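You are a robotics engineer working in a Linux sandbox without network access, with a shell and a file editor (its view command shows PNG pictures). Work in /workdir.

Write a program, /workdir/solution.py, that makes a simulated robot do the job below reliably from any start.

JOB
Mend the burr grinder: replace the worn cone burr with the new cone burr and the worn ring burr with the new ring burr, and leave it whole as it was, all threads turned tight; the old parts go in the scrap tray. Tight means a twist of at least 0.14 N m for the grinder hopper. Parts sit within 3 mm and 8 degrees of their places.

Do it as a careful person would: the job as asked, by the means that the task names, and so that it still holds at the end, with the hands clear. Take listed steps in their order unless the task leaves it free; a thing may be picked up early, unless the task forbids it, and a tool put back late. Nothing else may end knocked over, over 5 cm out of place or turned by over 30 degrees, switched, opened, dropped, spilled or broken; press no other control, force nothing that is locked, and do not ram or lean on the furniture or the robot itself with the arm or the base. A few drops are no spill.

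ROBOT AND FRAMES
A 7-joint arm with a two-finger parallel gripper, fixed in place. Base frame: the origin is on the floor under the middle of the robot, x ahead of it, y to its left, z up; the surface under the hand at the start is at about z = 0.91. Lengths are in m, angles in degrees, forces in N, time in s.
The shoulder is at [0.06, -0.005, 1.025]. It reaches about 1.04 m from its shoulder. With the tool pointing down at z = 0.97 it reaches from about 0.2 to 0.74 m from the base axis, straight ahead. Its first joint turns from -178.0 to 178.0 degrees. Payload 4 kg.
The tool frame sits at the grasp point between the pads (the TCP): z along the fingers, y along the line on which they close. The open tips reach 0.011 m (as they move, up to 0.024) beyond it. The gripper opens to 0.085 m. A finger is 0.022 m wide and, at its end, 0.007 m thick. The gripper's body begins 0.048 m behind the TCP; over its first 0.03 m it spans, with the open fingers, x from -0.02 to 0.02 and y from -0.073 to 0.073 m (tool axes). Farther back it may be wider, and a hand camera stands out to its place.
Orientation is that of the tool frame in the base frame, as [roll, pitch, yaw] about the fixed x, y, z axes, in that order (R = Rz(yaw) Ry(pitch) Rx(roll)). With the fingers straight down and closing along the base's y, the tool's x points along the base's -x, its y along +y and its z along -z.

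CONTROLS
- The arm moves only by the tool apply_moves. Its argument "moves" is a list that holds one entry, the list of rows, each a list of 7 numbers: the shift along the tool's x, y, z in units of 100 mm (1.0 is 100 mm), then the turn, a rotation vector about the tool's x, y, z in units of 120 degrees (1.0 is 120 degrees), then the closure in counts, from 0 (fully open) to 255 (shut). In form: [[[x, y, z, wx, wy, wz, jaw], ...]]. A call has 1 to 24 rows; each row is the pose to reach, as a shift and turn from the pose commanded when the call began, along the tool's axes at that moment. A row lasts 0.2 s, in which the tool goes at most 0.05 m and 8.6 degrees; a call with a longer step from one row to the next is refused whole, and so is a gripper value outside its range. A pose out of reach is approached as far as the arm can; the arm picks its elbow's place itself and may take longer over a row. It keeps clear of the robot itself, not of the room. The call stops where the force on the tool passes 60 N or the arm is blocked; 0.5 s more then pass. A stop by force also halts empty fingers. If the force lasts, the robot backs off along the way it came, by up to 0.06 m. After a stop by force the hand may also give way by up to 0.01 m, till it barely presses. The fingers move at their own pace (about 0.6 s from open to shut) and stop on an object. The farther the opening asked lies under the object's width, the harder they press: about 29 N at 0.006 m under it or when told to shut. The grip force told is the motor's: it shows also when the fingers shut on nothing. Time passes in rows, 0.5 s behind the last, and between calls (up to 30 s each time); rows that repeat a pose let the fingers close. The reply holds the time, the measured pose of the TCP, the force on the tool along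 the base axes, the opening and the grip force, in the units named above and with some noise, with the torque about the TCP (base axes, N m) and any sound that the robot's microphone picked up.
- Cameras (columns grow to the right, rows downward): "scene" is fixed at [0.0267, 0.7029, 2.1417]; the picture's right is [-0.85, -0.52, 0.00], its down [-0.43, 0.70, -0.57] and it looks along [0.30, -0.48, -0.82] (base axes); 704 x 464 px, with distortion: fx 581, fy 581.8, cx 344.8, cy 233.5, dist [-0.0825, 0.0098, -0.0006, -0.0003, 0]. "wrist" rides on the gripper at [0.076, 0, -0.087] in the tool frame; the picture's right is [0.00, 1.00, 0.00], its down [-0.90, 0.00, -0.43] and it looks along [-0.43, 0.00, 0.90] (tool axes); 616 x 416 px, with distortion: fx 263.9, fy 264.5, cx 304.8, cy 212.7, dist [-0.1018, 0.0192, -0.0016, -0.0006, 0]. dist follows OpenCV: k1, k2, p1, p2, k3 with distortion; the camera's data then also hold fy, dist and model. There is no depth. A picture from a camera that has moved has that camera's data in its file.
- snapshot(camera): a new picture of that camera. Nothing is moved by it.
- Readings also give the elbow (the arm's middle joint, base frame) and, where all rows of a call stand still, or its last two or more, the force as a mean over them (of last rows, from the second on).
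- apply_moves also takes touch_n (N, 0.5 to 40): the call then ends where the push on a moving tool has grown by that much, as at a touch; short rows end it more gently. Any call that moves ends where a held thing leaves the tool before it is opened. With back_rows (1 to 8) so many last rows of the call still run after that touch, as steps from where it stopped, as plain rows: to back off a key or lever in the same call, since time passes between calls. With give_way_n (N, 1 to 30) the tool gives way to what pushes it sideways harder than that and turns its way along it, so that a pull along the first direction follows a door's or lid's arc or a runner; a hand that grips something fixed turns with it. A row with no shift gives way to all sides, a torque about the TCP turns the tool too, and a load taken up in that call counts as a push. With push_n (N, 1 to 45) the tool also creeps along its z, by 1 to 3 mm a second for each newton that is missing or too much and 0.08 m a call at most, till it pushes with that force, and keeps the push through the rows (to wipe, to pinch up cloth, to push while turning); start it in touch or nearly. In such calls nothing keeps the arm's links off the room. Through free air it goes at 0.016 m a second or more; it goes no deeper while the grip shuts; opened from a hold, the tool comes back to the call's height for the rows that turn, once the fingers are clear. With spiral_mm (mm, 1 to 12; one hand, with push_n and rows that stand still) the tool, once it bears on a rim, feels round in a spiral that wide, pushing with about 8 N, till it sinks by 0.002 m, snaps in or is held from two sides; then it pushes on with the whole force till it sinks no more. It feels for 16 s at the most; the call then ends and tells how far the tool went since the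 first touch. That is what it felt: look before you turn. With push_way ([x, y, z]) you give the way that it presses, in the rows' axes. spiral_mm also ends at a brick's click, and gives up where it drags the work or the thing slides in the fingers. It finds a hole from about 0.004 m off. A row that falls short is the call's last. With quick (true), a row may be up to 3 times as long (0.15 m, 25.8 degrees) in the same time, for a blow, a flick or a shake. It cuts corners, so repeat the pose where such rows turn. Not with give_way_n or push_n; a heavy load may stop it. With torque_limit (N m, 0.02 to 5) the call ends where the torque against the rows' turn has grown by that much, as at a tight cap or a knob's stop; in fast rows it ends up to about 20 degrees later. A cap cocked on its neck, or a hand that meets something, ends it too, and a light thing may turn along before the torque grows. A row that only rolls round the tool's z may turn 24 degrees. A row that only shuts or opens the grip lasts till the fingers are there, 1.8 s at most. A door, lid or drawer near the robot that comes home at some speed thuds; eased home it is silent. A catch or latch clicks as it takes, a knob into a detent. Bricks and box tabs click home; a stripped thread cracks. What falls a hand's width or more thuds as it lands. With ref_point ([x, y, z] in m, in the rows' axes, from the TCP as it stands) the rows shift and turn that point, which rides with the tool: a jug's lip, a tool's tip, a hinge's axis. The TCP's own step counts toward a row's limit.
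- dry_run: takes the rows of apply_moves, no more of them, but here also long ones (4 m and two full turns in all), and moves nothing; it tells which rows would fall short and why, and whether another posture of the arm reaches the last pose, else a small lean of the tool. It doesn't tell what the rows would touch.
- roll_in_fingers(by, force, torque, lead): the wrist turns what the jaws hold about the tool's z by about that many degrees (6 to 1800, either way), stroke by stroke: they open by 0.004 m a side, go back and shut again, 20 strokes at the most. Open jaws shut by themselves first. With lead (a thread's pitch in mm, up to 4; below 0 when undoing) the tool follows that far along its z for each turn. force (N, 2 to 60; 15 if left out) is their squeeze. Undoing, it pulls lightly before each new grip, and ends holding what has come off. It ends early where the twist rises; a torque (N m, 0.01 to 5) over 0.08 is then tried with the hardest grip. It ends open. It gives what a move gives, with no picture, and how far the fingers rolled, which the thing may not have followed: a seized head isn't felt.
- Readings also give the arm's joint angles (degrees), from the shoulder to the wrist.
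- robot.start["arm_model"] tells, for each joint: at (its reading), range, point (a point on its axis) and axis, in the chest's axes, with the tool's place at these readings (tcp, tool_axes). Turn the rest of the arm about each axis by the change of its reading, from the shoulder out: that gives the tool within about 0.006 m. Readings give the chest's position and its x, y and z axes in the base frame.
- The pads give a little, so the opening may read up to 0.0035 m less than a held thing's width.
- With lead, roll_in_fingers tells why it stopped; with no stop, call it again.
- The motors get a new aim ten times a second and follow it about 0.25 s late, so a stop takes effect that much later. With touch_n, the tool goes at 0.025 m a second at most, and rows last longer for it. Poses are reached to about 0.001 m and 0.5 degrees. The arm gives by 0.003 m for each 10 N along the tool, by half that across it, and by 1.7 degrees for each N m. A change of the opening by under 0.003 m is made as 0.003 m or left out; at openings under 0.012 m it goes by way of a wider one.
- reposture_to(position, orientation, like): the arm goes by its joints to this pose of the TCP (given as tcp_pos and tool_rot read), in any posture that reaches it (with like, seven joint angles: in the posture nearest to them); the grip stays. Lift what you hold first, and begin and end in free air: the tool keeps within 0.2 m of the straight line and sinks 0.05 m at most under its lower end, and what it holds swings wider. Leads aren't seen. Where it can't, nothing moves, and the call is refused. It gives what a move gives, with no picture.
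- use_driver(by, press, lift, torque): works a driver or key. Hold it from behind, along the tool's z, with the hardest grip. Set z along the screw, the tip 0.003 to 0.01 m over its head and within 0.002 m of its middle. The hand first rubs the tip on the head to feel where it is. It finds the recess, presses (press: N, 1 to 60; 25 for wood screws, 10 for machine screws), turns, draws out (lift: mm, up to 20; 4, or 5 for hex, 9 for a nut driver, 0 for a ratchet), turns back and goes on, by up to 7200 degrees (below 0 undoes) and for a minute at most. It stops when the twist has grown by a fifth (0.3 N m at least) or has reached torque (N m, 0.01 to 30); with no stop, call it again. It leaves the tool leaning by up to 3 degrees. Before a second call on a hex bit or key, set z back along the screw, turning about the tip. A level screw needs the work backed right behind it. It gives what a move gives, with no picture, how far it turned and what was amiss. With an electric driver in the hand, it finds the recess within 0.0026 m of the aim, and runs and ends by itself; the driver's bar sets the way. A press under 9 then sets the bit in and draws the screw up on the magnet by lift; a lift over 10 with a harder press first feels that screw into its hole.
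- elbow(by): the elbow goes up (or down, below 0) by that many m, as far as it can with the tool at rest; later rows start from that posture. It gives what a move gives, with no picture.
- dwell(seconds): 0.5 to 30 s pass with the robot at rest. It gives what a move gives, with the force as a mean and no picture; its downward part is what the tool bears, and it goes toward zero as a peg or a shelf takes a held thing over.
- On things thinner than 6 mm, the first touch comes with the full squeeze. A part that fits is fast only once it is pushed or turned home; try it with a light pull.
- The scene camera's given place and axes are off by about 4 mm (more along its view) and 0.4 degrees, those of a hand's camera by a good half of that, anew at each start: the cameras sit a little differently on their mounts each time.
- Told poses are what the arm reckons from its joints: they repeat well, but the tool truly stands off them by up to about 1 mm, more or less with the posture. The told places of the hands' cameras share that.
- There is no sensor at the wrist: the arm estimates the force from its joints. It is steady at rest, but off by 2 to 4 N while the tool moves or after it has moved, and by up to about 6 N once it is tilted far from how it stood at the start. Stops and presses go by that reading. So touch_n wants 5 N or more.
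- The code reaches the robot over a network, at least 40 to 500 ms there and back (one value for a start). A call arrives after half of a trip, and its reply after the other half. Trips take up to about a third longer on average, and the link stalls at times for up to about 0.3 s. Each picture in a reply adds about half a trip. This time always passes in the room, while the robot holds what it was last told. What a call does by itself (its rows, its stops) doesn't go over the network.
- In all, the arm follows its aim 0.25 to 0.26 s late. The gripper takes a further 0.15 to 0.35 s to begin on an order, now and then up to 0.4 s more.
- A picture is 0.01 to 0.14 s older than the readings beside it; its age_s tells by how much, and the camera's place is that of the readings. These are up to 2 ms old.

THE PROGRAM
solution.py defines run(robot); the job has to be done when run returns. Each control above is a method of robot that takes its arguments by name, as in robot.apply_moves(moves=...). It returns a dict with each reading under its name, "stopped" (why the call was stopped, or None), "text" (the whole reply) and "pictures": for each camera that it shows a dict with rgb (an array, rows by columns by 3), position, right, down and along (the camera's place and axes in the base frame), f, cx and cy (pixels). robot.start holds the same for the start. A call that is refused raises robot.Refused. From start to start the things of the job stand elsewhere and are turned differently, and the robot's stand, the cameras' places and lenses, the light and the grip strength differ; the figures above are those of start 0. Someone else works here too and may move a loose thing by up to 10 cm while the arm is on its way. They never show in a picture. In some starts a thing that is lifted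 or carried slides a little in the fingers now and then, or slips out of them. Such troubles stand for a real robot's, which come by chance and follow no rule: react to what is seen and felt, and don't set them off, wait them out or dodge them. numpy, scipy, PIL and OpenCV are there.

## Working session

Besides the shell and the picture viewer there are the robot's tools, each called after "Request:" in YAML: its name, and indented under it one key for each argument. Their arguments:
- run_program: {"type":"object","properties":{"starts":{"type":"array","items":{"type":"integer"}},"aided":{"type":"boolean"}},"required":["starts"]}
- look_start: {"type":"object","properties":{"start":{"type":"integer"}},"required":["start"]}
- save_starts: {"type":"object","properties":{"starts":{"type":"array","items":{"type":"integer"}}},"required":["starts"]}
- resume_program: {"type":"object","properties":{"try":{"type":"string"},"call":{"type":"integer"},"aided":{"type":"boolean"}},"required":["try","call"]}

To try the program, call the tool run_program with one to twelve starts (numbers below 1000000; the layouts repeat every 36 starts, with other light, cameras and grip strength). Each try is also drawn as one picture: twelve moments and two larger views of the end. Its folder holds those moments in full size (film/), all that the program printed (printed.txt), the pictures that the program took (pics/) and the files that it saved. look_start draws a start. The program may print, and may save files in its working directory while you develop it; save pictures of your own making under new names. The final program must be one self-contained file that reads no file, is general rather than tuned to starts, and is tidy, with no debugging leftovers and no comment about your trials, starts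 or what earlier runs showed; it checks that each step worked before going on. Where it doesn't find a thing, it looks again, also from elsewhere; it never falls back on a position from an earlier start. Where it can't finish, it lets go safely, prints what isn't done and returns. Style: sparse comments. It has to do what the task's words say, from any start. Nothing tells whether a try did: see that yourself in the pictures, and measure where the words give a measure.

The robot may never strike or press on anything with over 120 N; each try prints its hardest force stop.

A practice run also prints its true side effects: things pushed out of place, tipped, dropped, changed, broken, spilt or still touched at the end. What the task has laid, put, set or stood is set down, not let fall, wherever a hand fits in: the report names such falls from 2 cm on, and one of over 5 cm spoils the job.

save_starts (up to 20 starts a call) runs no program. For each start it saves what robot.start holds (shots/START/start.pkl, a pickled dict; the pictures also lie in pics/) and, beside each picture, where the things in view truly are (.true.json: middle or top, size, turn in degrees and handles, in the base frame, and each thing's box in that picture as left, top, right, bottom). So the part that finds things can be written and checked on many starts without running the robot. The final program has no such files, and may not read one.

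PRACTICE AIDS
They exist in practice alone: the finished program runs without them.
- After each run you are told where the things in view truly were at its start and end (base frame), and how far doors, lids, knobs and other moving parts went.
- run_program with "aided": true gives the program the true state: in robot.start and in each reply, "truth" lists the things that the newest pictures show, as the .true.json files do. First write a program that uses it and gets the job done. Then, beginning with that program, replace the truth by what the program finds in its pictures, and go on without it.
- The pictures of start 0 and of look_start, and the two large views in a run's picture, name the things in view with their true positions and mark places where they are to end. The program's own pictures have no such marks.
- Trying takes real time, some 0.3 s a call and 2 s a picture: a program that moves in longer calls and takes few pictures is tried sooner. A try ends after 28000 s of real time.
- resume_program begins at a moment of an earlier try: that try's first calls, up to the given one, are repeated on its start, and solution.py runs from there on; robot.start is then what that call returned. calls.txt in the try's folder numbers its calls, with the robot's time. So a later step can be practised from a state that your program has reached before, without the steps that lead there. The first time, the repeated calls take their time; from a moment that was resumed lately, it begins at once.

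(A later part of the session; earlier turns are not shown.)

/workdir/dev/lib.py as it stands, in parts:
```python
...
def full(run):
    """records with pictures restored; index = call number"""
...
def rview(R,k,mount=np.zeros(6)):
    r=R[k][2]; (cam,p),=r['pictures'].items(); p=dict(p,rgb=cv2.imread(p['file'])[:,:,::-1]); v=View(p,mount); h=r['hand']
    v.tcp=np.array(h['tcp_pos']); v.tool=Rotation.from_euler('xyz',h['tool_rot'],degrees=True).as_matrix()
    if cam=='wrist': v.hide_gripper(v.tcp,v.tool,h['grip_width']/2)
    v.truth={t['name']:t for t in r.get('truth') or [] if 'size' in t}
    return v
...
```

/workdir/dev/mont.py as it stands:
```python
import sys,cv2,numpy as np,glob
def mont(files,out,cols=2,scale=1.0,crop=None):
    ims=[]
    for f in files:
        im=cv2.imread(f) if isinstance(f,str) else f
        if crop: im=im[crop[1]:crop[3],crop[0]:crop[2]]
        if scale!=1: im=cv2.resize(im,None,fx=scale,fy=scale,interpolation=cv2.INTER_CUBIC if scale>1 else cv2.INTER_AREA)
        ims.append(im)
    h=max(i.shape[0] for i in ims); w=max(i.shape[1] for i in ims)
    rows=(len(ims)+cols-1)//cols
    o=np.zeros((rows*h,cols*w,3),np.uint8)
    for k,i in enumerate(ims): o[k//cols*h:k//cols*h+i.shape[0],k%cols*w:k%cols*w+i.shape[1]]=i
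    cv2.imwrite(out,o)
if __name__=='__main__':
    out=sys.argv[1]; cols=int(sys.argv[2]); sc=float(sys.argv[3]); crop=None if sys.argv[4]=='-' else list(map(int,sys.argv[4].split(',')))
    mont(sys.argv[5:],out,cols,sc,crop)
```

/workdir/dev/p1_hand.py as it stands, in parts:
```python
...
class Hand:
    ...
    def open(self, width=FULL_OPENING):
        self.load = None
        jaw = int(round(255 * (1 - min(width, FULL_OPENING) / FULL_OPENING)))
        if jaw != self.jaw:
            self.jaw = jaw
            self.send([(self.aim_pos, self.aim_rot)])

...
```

```bash
cd /workdir && cat dev/p6*.py
```

```text
# ---------------------------------------------------------------- the job

class Job:
    def __init__(self, robot):
        self.robot, self.hand = robot, Hand(robot)
        self.hopper = Part("hopper", HOPPER, fitted=True)
        self.worn_ring = Part("worn ring burr", RING, worn=True, fitted=True)
        self.worn_cone = Part("worn cone burr", CONE, worn=True, fitted=True)
        self.cone, self.ring = Part("new cone burr", CONE), Part("new ring burr", RING)
        self.room = Room([self.hopper, self.worn_ring, self.worn_cone, self.cone, self.ring])
        self.held, self.scrapped, self.on_thread = None, [], False
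        self.seen_deck = {}

    def steps(self):
        return [("find the grinder", self.find_grinder),
                ("look over the counter", self.look_around),
                ("take off the hopper", self.take_off_hopper),
                ("put the worn ring burr in the tray", lambda: self.scrap(self.worn_ring, 1)),
                ("put the worn cone burr in the tray", lambda: self.scrap(self.worn_cone, -1)),
                ("fit the new cone burr", self.fit_cone),
                ("fit the new ring burr", self.fit_ring),
                ("screw on the hopper", self.fit_hopper)]

    # ------------------------------------------------------------ getting about

    def cross(self, goal, creep=False):
        """Up and across to over the stance; a load is carried no higher than the things on the way make it."""
        hand, start = self.hand, self.hand.goal
        count = int(max(apart(start.pos, goal.pos) / 0.03, abs(goal.yaw - start.yaw) / 7.5)) + 1
        way = [start] + start.path_to(goal, 3 * count)
        lowest = min(start.pos[2] + 0.025, goal.pos[2]) if hand.load else max(start.pos[2], goal.pos[2])
        heights, unclear = np.full(len(way), lowest), np.arange(len(way))
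        while len(unclear) and heights.max() < 1.25:
            stances = [way[k].at_height(heights[k]) for k in unclear]
            clear = self.room.gaps(stances, hand.width, hand.load, self.held if hand.load else None).min(1) > 0.011
            if hand.load:
                clear &= [hand.load.moved(s.rot, s.pos).bottom > COUNTER + 0.05 for s in stances]
            unclear = unclear[~clear]
            heights[unclear] += 0.01
        heights[[0, -1]] = np.maximum(heights[[0, -1]], [start.pos[2], goal.pos[2]])
        via = [way[k].at_height(min(heights[:k + 4].max(), heights[max(k - 3, 0):].max()))
               for k in range(0, len(way), 3)]
        if via[0].pos[2] > start.pos[2] + 0.001:
            hand.go(via[0], 0.025)
        if not creep:
            hand.go(via[-1], via=via[1:-1])
        elif hand.feel(via[-1], 12, via[1:-1]):
            raise Mishap("the hand met something on its way")

    def travel(self, goal):
        """Near a possible wall the hand turns where it has room and creeps the rest; it also creeps when low."""
        hand, room = self.hand, self.room
        if room.wall_gaps(hand.goal.path_to(goal, 20), hand.width).min() < 0.008:
            for stance in (hand.goal, goal):
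                place = at(room.inward(stance.pos), stance.pos[2])
                self.cross(Stance(place, bearing(place) + stance.twist))
        self.cross(goal, creep=room.wall_gaps([goal], hand.width)[0] < 0.008)
        if hand.goal.pos[2] > max(goal.pos[2], 1.04) + 0.001:
            hand.go(goal.at_height(max(goal.pos[2], 1.04)), 0.025)
        if hand.goal.pos[2] > goal.pos[2] + 0.001 and hand.feel(goal):
            raise Mishap("the hand met something on its way down")

    def round_of_views(self, xy, z):
        """Four pictures, a quarter turn apart; they also calibrate the camera."""
        hand, room = self.hand, self.room
        mapped = room.walls is not None
        hand.open()
        if abs(hand.now["joint angles"][0]) > 135:
            hand.untwist()
        xy = SHOULDER[:2] + unit(bearing(xy)) * np.clip(apart(xy, SHOULDER), 0.27, 0.62)
        place = at(room.inward(xy) if mapped else xy, z)
        twists = range(45, 316, 15) if hand.goal.twist < 180 else range(315, 44, -15)
        stances = [Stance(place, bearing(place) + twist) for twist in twists]
        if mapped:
            while room.gaps(stances, FULL_OPENING).min() < 0.012 and stances[0].pos[2] < 1.24:
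                stances = [s.raised(0.01) for s in stances]
            self.travel(stances[0])
        views = []
        for stance in stances[::6]:
            if views or not mapped:
                hand.go(stance)
            views.append(hand.look())
        hand.mount = calibrate(views)
        return views

    # ------------------------------------------------------------ looking

    def look_from_above(self):
        view = View(self.robot.snapshot(camera="scene")["pictures"]["scene"])
        hand = self.hand
        joints = [SHOULDER, np.array(hand.now["elbow"]), hand.pos - WRIST * hand.rot[:, 2], hand.pos - 0.06 * hand.rot[:, 2]]
        for a, b in zip(joints, joints[1:]):
            view.hide(np.array([a, b])[:, None] + 0.05 * AROUND)
        return guess_grinder(view)

    def find_grinder(self):
        hand, high = self.hand, TRAVEL + 0.04
        hand.open()
        if abs(hand.now["joint angles"][2]) > 56:
            hand.untwist()
        hand.rise(high)
        home, guesses = bearing(hand.pos), self.look_from_above()
        for side in (30, -30):
            if max(merit for merit, _ in guesses) < 0.75:
                place = at(SHOULDER[:2] + 0.3 * unit(home + side), high)
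                hand.go(Stance(place, bearing(place) + 45))
                guesses += self.look_from_above()
        likely = [xy for merit, xy in sorted(guesses, key=lambda guess: -guess[0])[:4] if merit > 0.5]
        others = [SHOULDER[:2] + reach * unit(home + side) for side in (0, 22, -22, 44) for reach in (0.38, 0.52)]
        for xy in likely + others:
            views = self.round_of_views(xy, high)
            foot, sharp = spot_hopper(views)
            if sharp > 0.45 and apart(foot, hand.pos) > 0.04:
                views = self.round_of_views(foot, high)
                foot, sharp = spot_hopper(views)
            if sharp > 0.53 and abs(foot[2] - DECK) < 0.02:
                self.room.place_grinder(foot, body_yaw(views, foot))
                self.room.note(CounterScan(views))
                self.seen_deck[HOPPER] = foot[2]
                return
        raise Mishap("the grinder is not in sight")

    def look_around(self):
        for left in (-0.19, 0.19):
            self.survey(self.room.beside(-0.09, left), TRAVEL)

    def survey(self, xy, z):
        """Looks round one spot and brings the room up to date; returns the loose parts that it saw."""
        room, views = self.room, self.round_of_views(xy, z)
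        scan = CounterScan(views)
        room.note(scan)
        room.find_leaflet()
        tray_seen = room.find_tray(views)
        loose = [p for p in room.parts if not p.fitted and p not in self.scrapped]
        on_counter = {shape: scan.poses(shape) for shape in {p.shape for p in loose}}
        finds = []
        for part in loose:
            poses = [p for p in on_counter[part.shape] if not room.deck.covers(p.middle, -0.005)
                     and not (room.tray and room.tray.covers(p.middle))]
            if apart(self.hand.pos, room.axis) < 0.07:
                poses += poses_on_plain(views, room.deck, part)
            if tray_seen and part.worn:
                poses += poses_on_plain(views, room.tray, part)
            finds += [(pose, part) for pose in poses if pose.score > 0.5 and scan.is_rusty(pose) == part.worn]
        taken, seen = [p.pose for p in self.scrapped], []
        for pose, part in sorted(finds, key=lambda find: -find[0].score):
            if part in seen or any(np.linalg.norm(pose.middle - other.middle) < 0.8 * (other.shape.radius + part.shape.radius)
                                   for other in taken):
                continue
            if part.shape is HOPPER:
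                pose = scan.dark_end_down(pose)
            elif part.shape is RING and part.pose and pose.axis @ part.pose.axis < -0.3:
                pose = pose.reversed()
            part.steady = pose.tilt < 10 and not 0.05 < scan.pad_share(pose.foot, part.shape.radius + 0.005) < 0.95
            level = scan.level(pose.foot) if pose.foot[2] < DECK - 0.02 else pose.foot[2]
            part.pose = pose.plumb(level) if part.steady else pose
            taken.append(pose)
            seen.append(part)
        return seen

    def find(self, part):
        """Looks where the part was last, then all round the grinder, until it has a close view of it."""
        room = self.room
        places = [room.beside(*place) for place in ((-0.09, 0.19), (0, 0), (-0.09, -0.19), (-0.19, 0), (0.04, 0.18),
                                                    (0.03, -0.16), (-0.18, 0.28), (0.08, 0.3), (-0.18, -0.24))]
        if part.pose:
            places = [part.pose.middle] + sorted(places, key=lambda xy: apart(xy, part.pose.middle))
        for k, xy in enumerate(places):
            high = k > 0 or not part.pose or room.deck.covers(xy, 0.06)
            for _ in range(3):
                if part not in self.survey(xy, TRAVEL if high else 1.105):
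                    break
                on_deck = part.pose.bottom > DECK - 0.02
                if apart(xy, part.pose.middle) < 0.035 and (on_deck or not high):
                    return part.pose
                xy, high = part.pose.middle, on_deck
        raise Lost(f"the {part.name} is not in sight")

    def look_at_seat(self, shape):
        """Where the foot of the part on the seat is, judged by its top, and how sharply that shows."""
        views = self.round_of_views(self.room.axis, TRAVEL + 0.04 if shape is HOPPER else DECK + 0.068)
        foot, sharp = fit_free(views, shape.top, at(self.room.axis, DECK), 0.004, np.arange(-0.004, 0.02, 0.004))
        return views, foot, sharp

    # ------------------------------------------------------------ taking and putting down

    def take(self, part):
        hand, room = self.hand, self.room
        options = list(grips(part))
        stances = [stance for stance, _, _ in options]
        costs = np.array([cost for _, _, cost in options])
        for width in {width for _, width, _ in options}:
            same = np.array([w == width for _, w, _ in options])
            costs += same * room.cramp(stances, min(width + 0.024, FULL_OPENING), ignore=part)
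        stance, width, _ = options[costs.argmin()]
        hand.open(width + 0.024)
        above = stance.raised(part.pose.hoops()[..., 2].max() + 0.028 - stance.pos[2])
        self.travel(above)
        if self.has_gone(part):
            raise Mishap(f"the {part.name} is no longer where it was seen")
        if hand.feel(stance):
            if hand.pos[2] > stance.pos[2] + 0.006:
                raise Mishap(f"a finger met something beside the {part.name}")
            hand.rise(hand.pos[2] + 0.0025)
        if not -0.005 < hand.shut() - width < 0.009:
            raise Mishap(f"the fingers did not get hold of the {part.name}")
        self.hold(part, part.pose)

    def hold(self, part, pose):
        self.hand.hold(pose)
        self.held, part.fitted = part, False

    def has_gone(self, part):
        """One look from close by. A part that was missed here before, and found again, is taken to be there."""
        pose = part.pose
        if pose.tilt > 10 or part.fitted or (part.missed and apart(part.missed.middle, pose.middle) < 0.008):
            return False
        outline = CONE_OUTLINE if part.shape is CONE else part.shape.top
        foot, sharp = fit_level([self.hand.look()], outline, pose.foot, 0.008, pose.rot)
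        part.missed = pose if sharp < 0.44 or apart(foot, pose.foot) > 0.005 else None
        return part.missed is not None

    def placements(self, xy, level, tilt):
        """Stances, all round, in which the load rests on the level with its middle over xy."""
        for twist in range(20, 341, 20):
            stance = Stance(at(xy, level + 0.05), bearing(xy) + twist, tuple(tilt))
            load = self.hand.load.moved(stance.rot, np.zeros(3))
            yield replace(stance, pos=at(xy - load.middle[:2], level - load.bottom))

    def lower(self, stance):
        """Lowers the load until it is borne; tells whether that was at the expected height."""
        hand = self.hand
        return hand.feel(stance.raised(-0.012), 6) and hand.pos[2] < stance.pos[2] + 0.010

    def release(self):
        """Opens a little and draws the fingers back along their length."""
        hand, part = self.hand, self.held
        part.pose = hand.load.moved(hand.rot, hand.pos)
        hand.open(hand.width + 0.016)
        here = replace(hand.goal, pos=hand.aim_pos)
        hand.go(replace(here, pos=here.pos - 0.055 * hand.rot[:, 2]), 0.02)

    def set_aside(self):
        """Stands the load on a roomy spot; if it cannot be righted in one go, it is laid down nearer to that."""
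        hand, room, part = self.hand, self.room, self.held
        tilt = righting_tilt(hand.load.axis)
        if not can_right(tilt):
            tilt = (0, 60) if hand.load.axis[2] > 0.7 else hand.goal.tilt
        for _ in range(3):
            options = [(stance, cost + abs(stance.twist - 180) * (0.002 + abs(tilt[1]) / 1500))
                       for xy, cost in room.roomy_spots(hand.pos, part) for stance in self.placements(xy, COUNTER, tilt)]
            if not options:
                break
            stances, costs = zip(*options)
            stance = stances[np.argmin(costs + room.cramp(stances, hand.width + 0.016, hand.load, part))]
            self.travel(stance.raised(0.03))
            if self.lower(stance):
                return self.release()
            room.bare[np.linalg.norm(room.grid.xy - stance.pos[:2], axis=-1) < 0.04] = False
            hand.rise(hand.pos[2] + 0.03)
        raise Mishap(f"there is no room to put the {part.name} down")

    def fetch(self, part):
        """Ends with the part hanging straight in the fingers."""
        for _ in range(5):
            self.find(part)
            self.take(part)
            if part.steady and self.hand.rot[2, 2] < np.cos(np.radians(178)):
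                return
            self.set_aside()
        raise Mishap(f"the {part.name} does not come to stand straight")

    # ------------------------------------------------------------ taking the grinder apart

    def over_hopper(self, height):
        hand = self.hand
        stance = Stance.facing(at(self.room.axis, DECK + HOPPER.grip_height + height), bearing(self.room.axis) + 180)
        hand.open()
        if apart(hand.pos, stance.pos) > 0.008:
            self.travel(stance.at_height(TRAVEL))
            if hand.feel(stance):
                raise Mishap("a finger met the hopper")
        hand.settle(stance)

    def lifts_off(self):
        """Tries the hopper with a light pull."""
        hand = self.hand
        if abs(hand.shut() - HOPPER.width) > 0.005:
            raise Mishap("the hopper is not between the fingers")
        return not hand.feel(hand.goal.raised(0.012), 6)

    def unscrew(self):
        """Ends with the hopper off its thread and in the fingers."""
        hand, told = self.hand, ""
        turned_by = 0 if self.hopper.fitted else 720
        for _ in range(8):
            self.over_hopper(0.006 * min(turned_by / 540, 1))
            if told or turned_by >= 720:
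                if self.lifts_off():
                    break
                self.over_hopper(0.006 * min(turned_by / 540, 1))
            told = hand.roll(by=-240, lead=-4, force=25)
            turned_by += abs(hand.now["fingers rolled"])
            if "come off" in told:
                break
        else:
            raise Mishap("the hopper does not come off")
        self.hold(self.hopper, HOPPER.standing(hand.pos - UP * HOPPER.grip_height))

    def take_off_hopper(self):
        hopper = self.hopper
        if not hopper.fitted and self.find(hopper).bottom < DECK - 0.02:
            return
        if hopper.pose.tilt < 10 and apart(hopper.pose.foot, self.room.axis) < 0.003:
            self.unscrew()
        else:
            self.take(hopper)
        self.set_aside()

    def scrap(self, part, end):
        hand, room = self.hand, self.room
        if not part.fitted:
            self.find(part)
        elif part is self.worn_ring:
            views, foot, sharp = self.look_at_seat(RING)
            if sharp < 0.5:
                raise Mishap("the worn ring burr is not on its seat")
            room.place_grinder(foot, room.yaw)
            self.seen_deck[RING] = self.seen_deck[CONE] = foot[2]
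        if not room.tray:
            self.seek_tray()
        self.take(part)
        tray = room.tray
        ends = [end] + [-end] * len(self.scrapped)
        tilt = righting_tilt(hand.load.axis) if abs(hand.load.axis[2]) > 0.8 else (0, 0)
        stances = [stance for side in ends for stance in self.placements(
            tray.middle[:2] + tray.rot[:2, 0] * 0.031 * side, COUNTER + 0.004, tilt if can_right(tilt) else (0, 0))]
        stance = stances[np.argmin(room.cramp(stances, hand.width + 0.016, hand.load, part))]
        self.travel(stance.raised(0.05))
        view, load = hand.look(), hand.load.moved(hand.rot, hand.pos)
        view.hide(load.hoops(1.2))
        if not (room.tray_under(view, load.middle) and self.lower(stance)):
            hand.rise(stance.pos[2] + 0.05)
            self.set_aside()
            room.tray = None
            raise Mishap("the tray is no longer where it was seen")
        self.release()
        self.scrapped.append(part)

    def seek_tray(self):
        for place in ((-0.09, -0.19), (-0.19, 0), (0.03, -0.2), (-0.18, -0.26), (-0.09, 0.19)):
            if self.room.find_tray(self.round_of_views(self.room.beside(*place), TRAVEL)):
                return
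        raise Mishap("the scrap tray is not in sight")

    # ------------------------------------------------------------ putting it together

    def height_on_seat(self):
        return (self.hand.pos + self.hand.rot @ self.hand.load.foot)[2] - DECK

    def onto_seat(self, twist, hover):
        """Centres the held part over the seat and lowers it till it touches."""
        hand, axis = self.hand, self.room.axis

        def stance(height):
            upright = Stance(at(axis, DECK + height - FLIP[2] @ hand.load.foot), bearing(axis) + twist)
            return replace(upright, pos=at(axis, DECK + height) - upright.rot @ hand.load.foot)

        self.travel(stance(hover + 0.006))
        hand.settle(stance(hover))
        hand.feel(stance(-0.004), 5)

    def work_in(self, strokes, sunk):
        """Turns the part under a light push, circling a little, until it has sunk that low or turns no more."""
        for _ in range(strokes):
            if self.height_on_seat() < sunk or self.hand.press(5, 8, -12, 0.0007, torque_limit=0.3):
                break
        self.hand.press(8, 10)

    def sits(self, part, allowance):
        """Lets go and looks whether the part is in its place."""
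        hand = self.hand
        if hand.load:
            self.release()
        hand.open()
        hand.rise(max(hand.goal.pos[2], DECK + part.shape.height + 0.024))
        _, foot, sharp = self.look_at_seat(part.shape)
        part.fitted = (sharp > (0.33 if part.shape is CONE else 0.45) and apart(foot, self.room.axis) < 0.003
                       and foot[2] - self.seen_deck[part.shape] < allowance)
        self.room.place_grinder(self.room.axis, self.room.yaw)
        return part.fitted

    def fit_cone(self):
        hand = self.hand
        self.fetch(self.cone)
        self.onto_seat(270, 0.026)
        self.work_in(6, 0.009)
        if self.height_on_seat() > 0.009:
            hand.press(8, 3, spiral_mm=4)
            hand.goal = replace(hand.goal, pos=hand.pos)
            self.work_in(6, 0.009)
        if self.height_on_seat() > 0.009:
            raise Mishap("the new cone burr does not find its shaft")
        # The hexagon has play: turn against one side of it, then back to the middle.
        hand.press(5, 10, -28)
        hand.press(5, 5, 11)
        if not self.sits(self.cone, 0.008):
            raise Mishap("the new cone burr does not sit on its shaft")

    def fit_ring(self):
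        self.fetch(self.ring)
        self.onto_seat(290, 0.018)
        self.work_in(17, self.height_on_seat() - 0.003)
        if self.height_on_seat() > 0.0075:
            raise Mishap("the new ring burr does not find its slots")
        if not self.sits(self.ring, 0.0055):
            raise Mishap("the new ring burr does not sit in its slots")

    def fit_hopper(self):
        hand, hopper = self.hand, self.hopper
        if self.on_thread:
            self.unscrew()
            self.on_thread = False
            self.set_aside()
        self.fetch(hopper)
        self.onto_seat(180, 0.032)
        if self.height_on_seat() > 0.011:
            hand.press(8, 3, spiral_mm=4)
        if self.height_on_seat() > 0.011:
            raise Mishap("the hopper does not find its thread")
        hopper.pose, self.on_thread = HOPPER.standing(at(self.room.axis, DECK)), True
        for k in range(5):
            if k:
                self.over_hopper(0.0)
            if "torque asked" in hand.roll(by=240, lead=4, torque=0.3, force=25):
                if self.sits(hopper, 0.004):
                    return
                break
        raise Mishap("the hopper does not come tight")

    # ------------------------------------------------------------ after a mishap

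    def recover(self):
        """Ends with empty fingers, clear of everything."""
        hand = self.hand
        hand.goal = replace(hand.goal, pos=hand.aim_pos, yaw=hand.stance.yaw)
        if hand.load:
            self.set_aside()
        elif hand.jaw == 255:
            hand.open(hand.width + 0.016)
        hand.rise(max(hand.goal.pos[2], TRAVEL))

    def let_go(self):
        hand = self.hand
        if hand.load:
            hand.feel(hand.stance.at_height(COUNTER), 6)
            self.release()
        hand.move(hand.stance.at_height(TRAVEL + 0.04))
        hand.open()


def run(robot):
    job = Job(robot)
    steps, trouble = job.steps(), None
    mishaps = 0
    while steps and mishaps < 8:
        try:
            if trouble:
                job.recover()
            steps[0][1]()
            steps, trouble, mishaps = steps[1:], None, 0
        except (Mishap, robot.Refused) as error:
            trouble, mishaps = error, mishaps + (4 if isinstance(error, Lost) else 1)
    if steps:
        try:
            job.let_go()
        except (Mishap, robot.Refused) as error:
            print(f"Could not withdraw: {error}.")
        print(f"Stopped because {trouble}. Not done: {'; '.join(name for name, _ in steps)}.")
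    else:
        print("The grinder is mended.")
```

```bash
cd /workdir && cat dev/tail.py dev/lib.py dev/tr.sh dev/sum.sh dev/build.sh; ls; ls tries 2>/dev/null | tail -30; nproc
```

```text
# ======================================================== development tracing
import pickle as _pickle, time as _time, traceback as _tb
_LOG = []
_TRUTH = {}
_REC = []
_NAMES = {'hopper': 'grinder hopper'}
_STATE = {'clock': 0.0, 'depth': 0, 'n': 0}
def _say(*a):
    _LOG.append('%4d %6.1f ' % (_STATE['n'], _STATE['clock']) + '  ' * _STATE['depth'] + ' '.join(str(x) for x in a))
def _mm(v): return np.round(np.asarray(v, float) * 1000, 1).tolist()
class _Proxy:
    def __init__(s, robot):
        s._r = robot; s.Refused = robot.Refused; s.start = robot.start; s._note('start', {}, robot.start)
    def _note(s, name, kw, r):
        _STATE['clock'] = r.get('clock', _STATE['clock'])
        for t in r.get('truth') or []:
            if 'centre' in t and 'size' in t:
                o = _TRUTH.get(t['name'])
                if o and t['name'] in ('burr grinder', 'grinder leaflet', 'scrap tray', 'spares pad') and (np.linalg.norm(np.subtract(o['centre'], t['centre'])) > 0.0019 or abs(wrap(o['yaw'] - t['yaw'])) > 1.5):
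                    _say('!! MOVED', t['name'], o['centre'], o['yaw'], '->', t['centre'], t['yaw'])
                _TRUTH[t['name']] = t
        c = dict(r)
        if name != 'start' and c.get('pictures'): c['pictures'] = {k: {a: b for a, b in p.items() if a != 'rgb'} for k, p in c['pictures'].items()}
        _REC.append((name, kw, c))
        st = r.get('stopped')
        if st or name == 'roll_in_fingers': _say('.', name, {k: v for k, v in kw.items() if k != 'moves'}, (st or '')[:75].replace('stopped in ', ''), _mm(r['tcp_pos']), r.get('fingers rolled', ''))
        for k in r:
            if ('sound' in k or 'hear' in k) and r[k]: _say('!! SOUND', r[k])
    def __getattr__(s, name):
        def call(**kw):
            _STATE['n'] += 1
            r = getattr(s._r, name)(**kw); s._note(name, kw, r); return r
        return call
def _vs(part):
    p = part.pose; t = _TRUTH.get(_NAMES.get(part.name, part.name))
    o = '%s %s tilt %.0f>%.0f sc %.2f %s' % (part.name, _mm(p.middle), p.tilt, heading(p.axis), p.score, 'steady' if part.steady else '')
    return o + (' err %s true tilt %s yaw %s' % (_mm(p.middle - t['centre']), t['tilt'], t['yaw']) if t else '')
def _trace(cls, name, after=None, enter=False):
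    f = getattr(cls, name)
    def g(self, *a, **k):
        if enter: _say(name, *[x.name if isinstance(x, Part) else '' for x in a])
        _STATE['depth'] += enter
        try: r = f(self, *a, **k)
        except Exception as e:
            if not getattr(e, 'told', 0): e.told = 1; _say('!! %s in %s: %s' % (type(e).__name__, name, e))
            raise
        finally: _STATE['depth'] -= enter
        if after: _say('  ' * enter + name + ':', after(self, r, *a))
        return r
    setattr(cls, name, g)
def _G(j, p): return _mm((np.asarray(p)[:2] - j.room.axis) @ axes(j.room.yaw))
def _st(j): g = j.hand.goal; return 'G%s z%.1f twist %.0f tilt %s w%.1f' % (_G(j, j.hand.pos), j.hand.pos[2] * 1000, g.twist, np.round(g.tilt).tolist(), j.hand.width * 1000)
def _gr(j):
    t = _TRUTH.get('burr grinder')
    return '%s yaw %.1f' % (_mm(j.room.axis), j.room.yaw) + (' err %s %.1f' % (_mm(j.room.axis - t['centre'][:2] - 0.0125 * unit(t['yaw'] + 90)), wrap(j.room.yaw - t['yaw'] - 90)) if t else '')
def _lf(j):
    t = _TRUTH.get('grinder leaflet'); b = j.room.leaflet; e = b.middle - b.rot @ [0.08, 0, 0.15]
    return 'edge G%s half %.0f' % (_G(j, e), b.half[1] * 1000) + (' vs true centre %s yaw err %.0f' % (_mm((e[:2] - t['centre'][:2]) @ axes(t['yaw'] + 90)), wrap(heading(b.rot[:, 0]) - t['yaw'] - 90)) if t else '')
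for _n in ('take_off_hopper', 'scrap', 'fit_cone', 'fit_ring', 'fit_hopper', 'recover', 'let_go', 'find', 'unscrew', 'seek_tray'): _trace(Job, _n, None, True)
_trace(Job, 'find_grinder', lambda j, r: _gr(j), True)
_trace(Job, 'look_around', lambda j, r: _lf(j), True)
_trace(Job, 'survey', lambda j, r, *a: 'at G%s z%.0f ' % (_G(j, j.hand.pos), j.hand.pos[2] * 1000) + ''.join('\n' + ' ' * 20 + _vs(p) for p in r))
_trace(Job, 'take', lambda j, r, *a: _st(j) + ' load %s' % _mm(j.hand.load.foot), True)
_trace(Job, 'set_aside', lambda j, r: _st(j), True)
_trace(Job, 'lower', lambda j, r, s: '%s %s miss %.1f' % (r, _st(j), (j.hand.pos[2] - s.pos[2]) * 1000))
def _inhand(j):
    t = _TRUTH.get(_NAMES.get(j.held.name, j.held.name)); g = _TRUTH.get('burr grinder')
    return ' true: off %s h %.1f tilt %s yaw %s' % (_mm(np.subtract(t['centre'][:2], g['centre'][:2]) - 0.0125 * unit(g['yaw'] + 90)), (t['foot_top_z'][0] - DECK) * 1000, t['tilt'], t['yaw']) if t and g else ''
_trace(Job, 'onto_seat', lambda j, r, *a: '%s h %.1f' % (_st(j), j.height_on_seat() * 1000) + (_inhand(j) if 'truth' in j.robot.start and j.hand.look() else ''))
_trace(Hand, 'press', lambda h, r, *a: '%s z %.1f yaw %.1f f %s t %s' % (a, h.pos[2] * 1000, h.stance.yaw, np.round(h.now['contact_force'], 1).tolist(), np.round(h.now['ft_torque'], 2).tolist()))
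_trace(Job, 'cross', lambda j, r, g: _st(j) + ' wall %.0f j1 %.0f j3 %.0f' % (j.room.wall_gaps([g], j.hand.width)[0] * 1000, *j.hand.now['joint angles'][0:3:2]))
_trace(Hand, 'untwist', lambda h, r, *a: h.now['joint angles'])
_trace(Job, 'work_in', lambda j, r, *a: '%s %s h %.1f' % (r, _st(j), j.height_on_seat() * 1000))
_trace(Job, 'look_at_seat', lambda j, r, *a: 'G%s dz %.1f sharp %.2f; grinder %s' % (_G(j, r[1]), (r[1][2] - DECK) * 1000, r[2], _gr(j)))
_trace(Job, 'sits', lambda j, r, p, a: '%s %s' % (r, _vs(p)))
_trace(Job, 'lifts_off', lambda j, r: r)
_trace(Room, 'tray_under', lambda j, r, *a: r)
_trace(Room, 'find_tray', lambda m, r, *a: '%s ' % r + ((lambda t: 'err %s %.0f' % (_mm(m.tray.middle[:2] - t['centre'][:2]), wrap(heading(m.tray.rot[:, 0]) - t['yaw'], 180)) if t else '')(_TRUTH.get('scrap tray')) if r else ''))
_run = run
def run(robot):
    try: (globals().get('experiment') or _run)(_Proxy(robot))
    except Exception: _say(_tb.format_exc()); print(_tb.format_exc()[-700:])
    finally:
        open('trace.txt', 'w').write('\n'.join(_LOG) + '\n')
        if not globals().get('_REPLAY'): _pickle.dump(_REC, open('rec.pkl', 'wb'))
        print(_STATE['n'], 'calls', '|'.join(l[l.index('!!'):][:90] for l in _LOG if '!!' in l)[:600])
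import pickle,glob,sys,time
sys.path.insert(0,'/workdir/dev')
from mont import mont
for _f in sorted(glob.glob('/workdir/dev/p[0-9]_*.py')): exec(compile(open(_f).read(),_f,'exec'))
STARTS=[1,2,5,6,7,8,9,10,20,23,35]
def load(s): return pickle.load(open(glob.glob(f'/workdir/runs/01[23]_start{s}/log.pkl')[0],'rb'))
def T(e,n):
    r=[t for t in e['truth'] if t['name']==n]
    return r[0] if r else None
def tagged(L,tag): return [e for e in L if e['tag']==tag]
def crop(v,p,half,size=130):
    u=v.pixels(np.array(p)); s=size/(2*half*v.focal[0]/np.linalg.norm(np.array(p)-v.pos))
    M=np.array([[s,0,size/2-s*u[0]],[0,s,size/2-s*u[1]]])
    return cv2.warpAffine(v.rgb[:,:,::-1],M,(size,size),flags=cv2.INTER_CUBIC).clip(0,255).astype(np.uint8)
class H:
    def __init__(s,e): s.pos,s.rot,s.width=e['tcp'],e['rot'],e['width']
def V(e,m=None):
    v=View(e['pic'],np.zeros(6) if m is None else m)
    if e['pic']['rgb'].shape[1]<700: v.hide_gripper(e['tcp'],e['rot'],e['width']/2)
    return v
import json
def shot(s):
    d=pickle.load(open(f'/workdir/shots/{s}/start.pkl','rb'))
    t=[t for f in glob.glob(f'/workdir/shots/{s}/**/*.true.json',recursive=True) for t in (lambda j: j if isinstance(j,list) else j.get('things',[]))(json.load(open(f)))]
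    return d,{x['name']:x for x in t}
np.set_printoptions(precision=2,suppress=True,linewidth=200)
def rec(run):
    d=glob.glob(f'/workdir/runs/{run}*')[0] if not run.startswith('/') else run
    R=pickle.load(open(d+'/rec.pkl','rb')); files=sorted(glob.glob(d+'/pics/*.png')); return d,R,files
def full(run):
    """records with pictures restored; index = call number"""
    d,R,files=rec(run); files=[f for f in files if not f.split('/')[-1].startswith('000_')]
    files.sort(key=lambda f:int(f.split('/')[-1].split('_')[0])); it=iter(files); last=R[0][2]
    for n,kw,r in R[1:]:
        if n=='snapshot':
            for p in r['pictures'].values(): p['file']=next(it)
            r['hand']=last
        elif 'tcp_pos' in r: last=r
    return R
def rview(R,k,mount=np.zeros(6)):
    r=R[k][2]; (cam,p),=r['pictures'].items(); p=dict(p,rgb=cv2.imread(p['file'])[:,:,::-1]); v=View(p,mount); h=r['hand']
    v.tcp=np.array(h['tcp_pos']); v.tool=Rotation.from_euler('xyz',h['tool_rot'],degrees=True).as_matrix()
    if cam=='wrist': v.hide_gripper(v.tcp,v.tool,h['grip_width']/2)
    v.truth={t['name']:t for t in r.get('truth') or [] if 'size' in t}
    return v
def rround(R,k):
    """the round that ends at call k"""
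    ks=[i for i in range(k+1) if R[i][0]=='snapshot'][-4:]; vs=[rview(R,i) for i in ks]; calibrate(vs); return vs
#!/bin/bash
# tr.sh run from to [exclude]
awk -v a=$2 -v b=$3 '{ if (substr($0,1,4) ~ /[0-9]/) n=substr($0,1,4)+0; if (n>=a && n<=b) print }' /workdir/runs/$1/trace.txt | grep -vE "${4:-find_tray}" | sed 's/  */ /g; s/the force on the tool changed by as much as was asked; th[a-z]*//; s/apply_moves //; s/tilt \[-*0.0, -*0.0\]//' | cut -c1-${5:-150}
#!/bin/bash
for d in /workdir/runs/$1*; do echo "== $(basename $d)"; grep -E "${2:-!!|onto_seat|work_in|look_at_seat}" $d/trace.txt | cut -c1-${3:-150} | sed 's/  */ /g' | head -${4:-30}; done
#!/bin/bash
# build.sh [final | extra.py]
cd /workdir
if [ "$1" = final ]; then cat dev/p[0-9]_*.py > solution.py; else cat dev/p[0-9]_*.py dev/tail.py $1 > solution.py; fi
python -m py_compile solution.py && wc -l solution.py; rm -rf __pycache__
dev
pics
runs
shots
solution.py
start0
summ.py
summ.txt
v
2
```

```bash
cd /workdir && ls runs | tail -30; dev/tr.sh 019_start13 0 2000 'find_tray|cross' | tail -75
```

```text
013_start9
014_start0
015_start1
016_start0
016_start1
016_start3
016_start4
017_start4
018_start10
018_start11
018_start12
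018_start2
018_start4
018_start5
018_start6
018_start7
018_start8
018_start9
019_start11
019_start12
019_start13
019_start14
019_start15
019_start16
019_start23
019_start28
019_start32
019_start4
019_start7
019_start9
 82 198.9 lower: True G[-4.8, -210.1] z947.8 twist 280  w44.0 miss -0.0
 84 201.2 scrap worn cone burr 
 84 201.2 take worn cone burr
 90 210.3 take: G[0.5, -0.2] z1109.8 twist 180 tilt [0, 0] w14.0 load [-0.3, -0.0, 49.8]
 93 214.3 tray_under: True
 94 217.5 . {'touch_n': 6} row 13: the force on the tool changed by as much as was asked; t [468.0, -265.7, 963.6] 
 94 217.5 lower: True G[-29.6, -266.3] z963.6 twist 280  w14.0 miss -0.2
 96 220.2 fit_cone
 96 220.2 find new cone burr
 106 236.2 survey: at G[44.9, 219.4] z1105 
 new ring burr [355.3, 199.1, 923.0] tilt 0>0 sc 1.87 steady err [0.3, 1.1, -4.0] true tilt 0 yaw 56.0
 new cone burr [545.5, 218.9, 932.0] tilt 0>0 sc 0.68 steady err [-1.5, -0.1, 0.0] true tilt 0 yaw 137.0
 106 236.2 take new cone burr
 113 254.0 take: G[43.9, 218.9] z959.4 twist 176 tilt [0, 0] w14.0 load [0.3, 0.1, 49.4]
 118 261.7 . {'touch_n': 5} row 6:  [499.4, -0.4, 1119.3] 
 119 261.7 onto_seat: G[-0.2, -0.8] z1119.3 twist 270  w14.0 h 9.9 true: off [0.5, 0.0] h 10.0 tilt 1 yaw -152.0
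 120 264.4 press: (5, 8, -12, 0.0007) z 1109.1 yaw 258.0 f [0.0, -4.0, 3.8] t [-0.01, 0.21, 0.04]
 121 267.0 press: (8, 10) z 1109.1 yaw 258.0 f [-0.3, -4.3, 7.3] t [0.01, 0.24, 0.01]
 121 267.0 work_in: None G[-0.1, -1.2] z1109.1 twist 258  w13.6 h -0.3
 122 269.5 press: (5, 10, -28) z 1108.8 yaw 230.0 f [0.9, -2.0, 4.2] t [0.12, -0.03, 0.16]
 123 271.1 press: (5, 5, 11) z 1108.9 yaw 241.0 f [1.5, 1.0, 3.8] t [-0.07, 0.19, -0.07]
 136 289.0 look_at_seat: G[26.9, -29.0] dz 12.1 sharp 0.52; grinder [499.6, 0.4] yaw -0.4 err [-0.9, 0.4] -0.4
 136 289.0 sits: False new cone burr [500.2, 1.3, 1081.5] tilt 0>165 sc 0.68 steady err [0.2, 1.3, -0.5] true tilt 0 yaw -150.0
 136 289.0 !! Mishap in fit_cone: the new cone burr does not sit on its shaft
 136 289.0 recover
 137 290.8 fit_cone
 137 290.8 find new cone burr
 145 300.8 survey: at G[1.0, 0.4] z1170 
 new ring burr [355.4, 198.8, 923.0] tilt 0>0 sc 1.85 steady err [0.4, 0.8, -4.0] true tilt 0 yaw 56.0
 hopper [330.7, -136.6, 949.0] tilt 0>0 sc 1.63 steady err [-0.3, 1.4, 0.0] true tilt 0 yaw 6.0
 153 320.7 survey: at G[-0.3, 0.0] z1170 
 new ring burr [355.2, 198.7, 923.0] tilt 0>0 sc 1.86 steady err [0.2, 0.7, -4.0] true tilt 0 yaw 56.0
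 hopper [330.5, -136.9, 949.0] tilt 0>0 sc 1.62 steady err [-0.5, 1.1, 0.0] true tilt 0 yaw 6.0
 161 341.5 survey: at G[29.5, -160.4] z1170 
 hopper [330.7, -137.5, 949.0] tilt 0>0 sc 1.71 steady err [-0.3, 0.5, 0.0] true tilt 0 yaw 6.0
 169 359.7 survey: at G[40.2, 180.4] z1170 
 new ring burr [355.6, 198.9, 923.0] tilt 0>0 sc 1.89 steady err [0.6, 0.9, -4.0] true tilt 0 yaw 56.0
 177 377.6 survey: at G[-169.8, 0.4] z1170 
 new ring burr [355.4, 198.2, 927.0] tilt 0>0 sc 1.90 steady err [0.4, 0.2, 0.0] true tilt 0 yaw 56.0
 hopper [330.0, -136.7, 949.0] tilt 0>0 sc 1.67 steady err [-1.0, 1.3, 0.0] true tilt 0 yaw 6.0
 185 395.6 survey: at G[-90.2, 189.7] z1170 
 new ring burr [355.1, 199.0, 927.0] tilt 0>0 sc 1.90 steady err [0.1, 1.0, 0.0] true tilt 0 yaw 56.0
 193 412.0 survey: at G[-90.0, -189.7] z1169 
 hopper [331.0, -137.3, 949.0] tilt 0>0 sc 1.74 steady err [0.0, 0.7, 0.0] true tilt 0 yaw 6.0
 201 428.0 survey: at G[-179.5, -239.4] z1170 
 hopper [330.8, -137.7, 949.0] tilt 0>0 sc 1.74 steady err [-0.2, 0.3, 0.0] true tilt 0 yaw 6.0
 210 448.9 survey: at G[79.9, 300.0] z1170 
 218 465.5 survey: at G[-179.7, 280.3] z1170 
 new ring burr [354.5, 199.2, 927.0] tilt 0>0 sc 1.89 steady err [-0.5, 1.2, 0.0] true tilt 0 yaw 56.0
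 218 465.5 !! Lost in find: the new cone burr is not in sight
 218 465.5 recover
 219 470.5 fit_cone
 219 470.5 find new cone burr
 227 482.8 survey: at G[0.8, 1.0] z1170 
 new ring burr [355.5, 199.0, 923.0] tilt 0>0 sc 1.86 steady err [0.5, 1.0, -4.0] true tilt 0 yaw 56.0
 235 502.5 survey: at G[0.2, 0.3] z1169 
 new ring burr [355.3, 199.3, 923.0] tilt 0>0 sc 1.86 steady err [0.3, 1.3, -4.0] true tilt 0 yaw 56.0
 243 522.5 survey: at G[29.8, -159.7] z1170 
 251 540.2 survey: at G[40.2, 180.0] z1169 
 new ring burr [355.8, 199.1, 923.0] tilt 0>0 sc 1.89 steady err [0.8, 1.1, -4.0] true tilt 0 yaw 56.0
 259 558.5 survey: at G[-169.7, 0.5] z1170 
 new ring burr [355.2, 197.9, 927.0] tilt 0>0 sc 1.90 steady err [0.2, -0.1, 0.0] true tilt 0 yaw 56.0
 hopper [329.8, -136.6, 949.0] tilt 0>0 sc 1.69 steady err [-1.2, 1.4, 0.0] true tilt 0 yaw 6.0
 267 576.9 survey: at G[-90.0, 189.6] z1170 
 new ring burr [355.1, 198.5, 927.0] tilt 0>0 sc 1.90 steady err [0.1, 0.5, 0.0] true tilt 0 yaw 56.0
 272 592.0 untwist: [43.5, -1.7, 14.3, 74.3, 0.7, 107.5, -135.5]
 281 605.5 survey: at G[-90.0, -189.9] z1170 
 hopper [330.8, -137.4, 949.0] tilt 0>0 sc 1.76 steady err [-0.2, 0.6, 0.0] true tilt 0 yaw 6.0
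 289 620.1 survey: at G[-180.2, -240.0] z1170 
 hopper [330.7, -137.7, 949.0] tilt 0>0 sc 1.73 steady err [-0.3, 0.3, 0.0] true tilt 0 yaw 6.0
 298 640.6 survey: at G[80.0, 299.8] z1171 
 306 656.6 survey: at G[-180.0, 279.6] z1171 
 new ring burr [354.5, 198.9, 927.0] tilt 0>0 sc 1.89 steady err [-0.5, 0.9, 0.0] true tilt 0 yaw 56.0
 306 656.6 !! Lost in find: the new cone burr is not in sight
 306 656.6 let_go
```

```bash
cd /workdir && dev/tr.sh 019_start15 0 2000 'find_tray' | sed -n 25,80p
```

```text
 57 161.7 look_at_seat: G[-0.0, -0.1] dz -2.0 sharp 0.80; grinder [423.8, 353.7] yaw 46.0 err [-0.0, -0.1] 1.0
 57 161.7 take worn ring burr
 59 168.2 cross: G[-0.1, 0.3] z1128.3 twist 176  w68.3 wall 161 j1 39 j3 -10
 62 172.7 take: G[0.6, 0.1] z1094.1 twist 176 tilt [0, 0] w43.7 load [-0.6, 0.0, 34.1]
 64 178.0 cross: G[-128.1, -133.5] z998.2 twist 100  w43.0 wall 166 j1 32 j3 10
 65 178.0 tray_under: True
 66 181.4 . {'touch_n': 6} row 13: the force on the tool changed by as much as was asked; t [431.8, 169.2, 948.7] 
 66 181.4 lower: True G[-127.2, -133.8] z948.7 twist 100  w43.0 miss 0.6
 68 184.1 scrap worn cone burr 
 68 184.1 take worn cone burr
 71 190.7 cross: G[0.6, 0.1] z1142.0 twist 176  w37.4 wall 161 j1 39 j3 -10
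 74 194.4 take: G[0.2, 0.3] z1110.2 twist 176 tilt [0, 0] w14.0 load [0.0, 0.0, 50.2]
 76 199.4 cross: G[-119.2, -194.7] z1013.4 twist 300  w13.6 wall 159 j1 -2 j3 -29
 77 199.4 tray_under: True
 78 202.7 . {'touch_n': 6} row 12: the force on the tool changed by as much as was asked; t [481.5, 133.1, 968.2] 
 78 202.7 lower: True G[-118.7, -194.6] z968.2 twist 300  w13.6 miss 4.0
 80 205.2 fit_cone
 80 205.2 find new cone burr
 83 211.7 cross: G[-81.0, 102.2] z1169.8 twist 315  w85.1 wall 210 j1 30 j3 -46
 90 221.7 survey: at G[-80.6, 101.7] z1170 
 new ring burr [221.4, 276.0, 923.0] tilt 0>0 sc 1.79 steady err [-0.6, 1.0, 0.0] true tilt 0 yaw 50.0
 new cone burr [296.8, 366.0, 932.0] tilt 0>0 sc 0.68 steady err [-0.2, 0.0, 0.0] true tilt 0 yaw -167.0
 91 230.2 cross: G[-79.7, 99.2] z1169.9 twist 45  w85.1 wall 237 j1 59 j3 3
 99 241.3 survey: at G[-79.0, 100.1] z1105 
 new ring burr [222.1, 276.7, 923.0] tilt 0>0 sc 1.79 steady err [0.1, 1.7, 0.0] true tilt 0 yaw 50.0
 new cone burr [295.2, 365.9, 932.0] tilt 0>0 sc 0.60 steady err [-1.8, -0.1, 0.0] true tilt 0 yaw -167.0
 99 241.3 take new cone burr
 101 251.1 cross: G[-80.8, 101.2] z1104.4 twist 263  w37.4 wall 183 j1 33 j3 -36
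 105 257.1 . {'touch_n': 7} row 4:  [295.8, 366.3, 976.2] 
 105 257.1 !! Mishap in take: a finger met something beside the new cone burr
 105 257.1 recover
 106 259.3 fit_cone
 106 259.3 find new cone burr
 108 263.1 cross: G[-80.4, 101.2] z1169.1 twist 315  w85.1 wall 212 j1 29 j3 -48
 115 273.0 survey: at G[-80.0, 100.9] z1170 
 new ring burr [221.7, 276.2, 923.0] tilt 0>0 sc 1.78 steady err [-0.3, 1.2, 0.0] true tilt 0 yaw 50.0
 new cone burr [296.4, 366.2, 932.0] tilt 0>0 sc 0.70 steady err [-0.6, 0.2, 0.0] true tilt 0 yaw -167.0
 116 280.6 cross: G[-79.5, 100.0] z1170.2 twist 45  w85.1 wall 237 j1 59 j3 2
 124 291.8 survey: at G[-79.6, 100.4] z1105 
 new ring burr [221.7, 276.1, 923.0] tilt 0>0 sc 1.79 steady err [-0.3, 1.1, 0.0] true tilt 0 yaw 50.0
 new cone burr [294.9, 366.5, 932.0] tilt 0>0 sc 0.62 steady err [-2.1, 0.5, 0.0] true tilt 0 yaw -167.0
 124 291.8 take new cone burr
 126 301.6 cross: G[-80.0, 102.1] z1105.3 twist 263  w38.1 wall 183 j1 33 j3 -37
 130 307.6 . {'touch_n': 7} row 4:  [295.4, 366.9, 976.1] 
 130 307.6 !! Mishap in take: a finger met something beside the new cone burr
 130 307.6 recover
 131 309.9 fit_cone
 131 309.9 find new cone burr
 133 313.7 cross: G[-80.3, 101.2] z1169.8 twist 315  w84.7 wall 212 j1 29 j3 -49
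 140 323.6 survey: at G[-80.8, 101.9] z1170 
 new ring burr [221.7, 276.2, 923.0] tilt 0>0 sc 1.79 steady err [-0.3, 1.2, 0.0] true tilt 0 yaw 50.0
 new cone burr [296.6, 366.1, 932.0] tilt 0>0 sc 0.69 steady err [-0.4, 0.1, 0.0] true tilt 0 yaw -167.0
 141 331.1 cross: G[-79.2, 100.0] z1170.1 twist 45  w84.7 wall 237 j1 58 j3 2
 149 342.3 survey: at G[-79.5, 100.1] z1105 
 new ring burr [221.8, 276.4, 923.0] tilt 0>0 sc 1.79 steady err [-0.2, 1.4, 0.0] true tilt 0 yaw 50.0
 new cone burr [297.0, 366.0, 932.0] tilt 0>0 sc 0.63 steady err [0.0, 0.0, 0.0] true tilt 0 yaw -167.0
```

```bash
cd /workdir && cat > /tmp/a.py <<'E'
exec(open('dev/lib.py').read())
R=full('019_start15')
for k in range(101,107):
    n,kw,r=R[k]
    if 'tcp_pos' in r: print(k,n,{a:b for a,b in kw.items() if a!='moves'},r['tcp_pos'],r['tool_rot'],r['contact_force'],r['ft_torque'],r['grip_width'],r['joint angles'],r.get('stopped'))
    else: print(k,n)
v=rview(R,102) if R[102][0]=='snapshot' else rview(R,103)
for n,t in v.truth.items(): print(n,{a:b for a,b in t.items() if a in('centre','size','yaw','foot_top_z')})
cv2.imwrite('v/a.png',cv2.resize(v.rgb[:,:,::-1],None,fx=1.5,fy=1.5))
E
python /tmp/a.py; ls runs/019_start15 runs/019_start15/film
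```

```text
101 apply_moves {} [0.2949, 0.3658, 1.1044] [-179.9, 0.0, 140.1] [-0.4, 0.5, 0.2] [-0.16, -0.06, -0.09] 0.0374 [33.0, 20.4, -36.3, 74.8, 11.8, 88.6, 72.2] None
102 apply_moves {} [0.2953, 0.3659, 1.0401] [-179.8, 0.0, 140.0] [-2.1, -0.7, 0.8] [0.14, -0.28, -0.02] 0.0374 [32.5, 21.9, -35.9, 84.8, 12.9, 77.6, 70.8] None
103 apply_moves {'touch_n': 7} [0.295, 0.3662, 0.9823] [-179.9, 0.0, 140.0] [-2.1, -0.1, 0.0] [-0.08, -0.3, 0.0] 0.0374 [33.0, 24.7, -35.0, 92.2, 15.0, 68.0, 68.8] None
104 snapshot
105 apply_moves {'touch_n': 7} [0.2958, 0.3663, 0.9762] [-180.0, 0.1, 140.0] [-1.4, -0.8, 1.6] [0.04, -0.16, -0.1] 0.0374 [33.1, 25.0, -34.9, 92.9, 15.3, 67.0, 68.4] stopped in row 4: the force on the tool changed by as much as was asked; the commanded pose now lies on the row's line, as far along as the tool got
106 apply_moves {} [0.2949, 0.3653, 1.1707] [180.0, -0.1, 140.1] [-1.6, -1.3, -0.7] [-0.04, -0.44, -0.06] 0.0374 [35.0, 20.7, -36.6, 62.0, 12.4, 100.9, 72.6] None
runs/019_start15:
calls.txt
film
film.png
pics
printed.txt
rec.pkl
solution.py
trace.txt

runs/019_start15/film:
00_0s.png
01_20s.png
02_43s.png
03_117s.png
04_147s.png
05_183s.png
06_215s.png
07_281s.png
08_336s.png
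09_425s.png
10_502s.png
11_617s.pngTraceback (most recent call last):
  File "/tmp/a.py", line 7, in <module>
    v=rview(R,102) if R[102][0]=='snapshot' else rview(R,103)
                                                 ~~~~~^^^^^^^
  File "<string>", line 41, in rview
ValueError: not enough values to unpack (expected 1, got 0)
```

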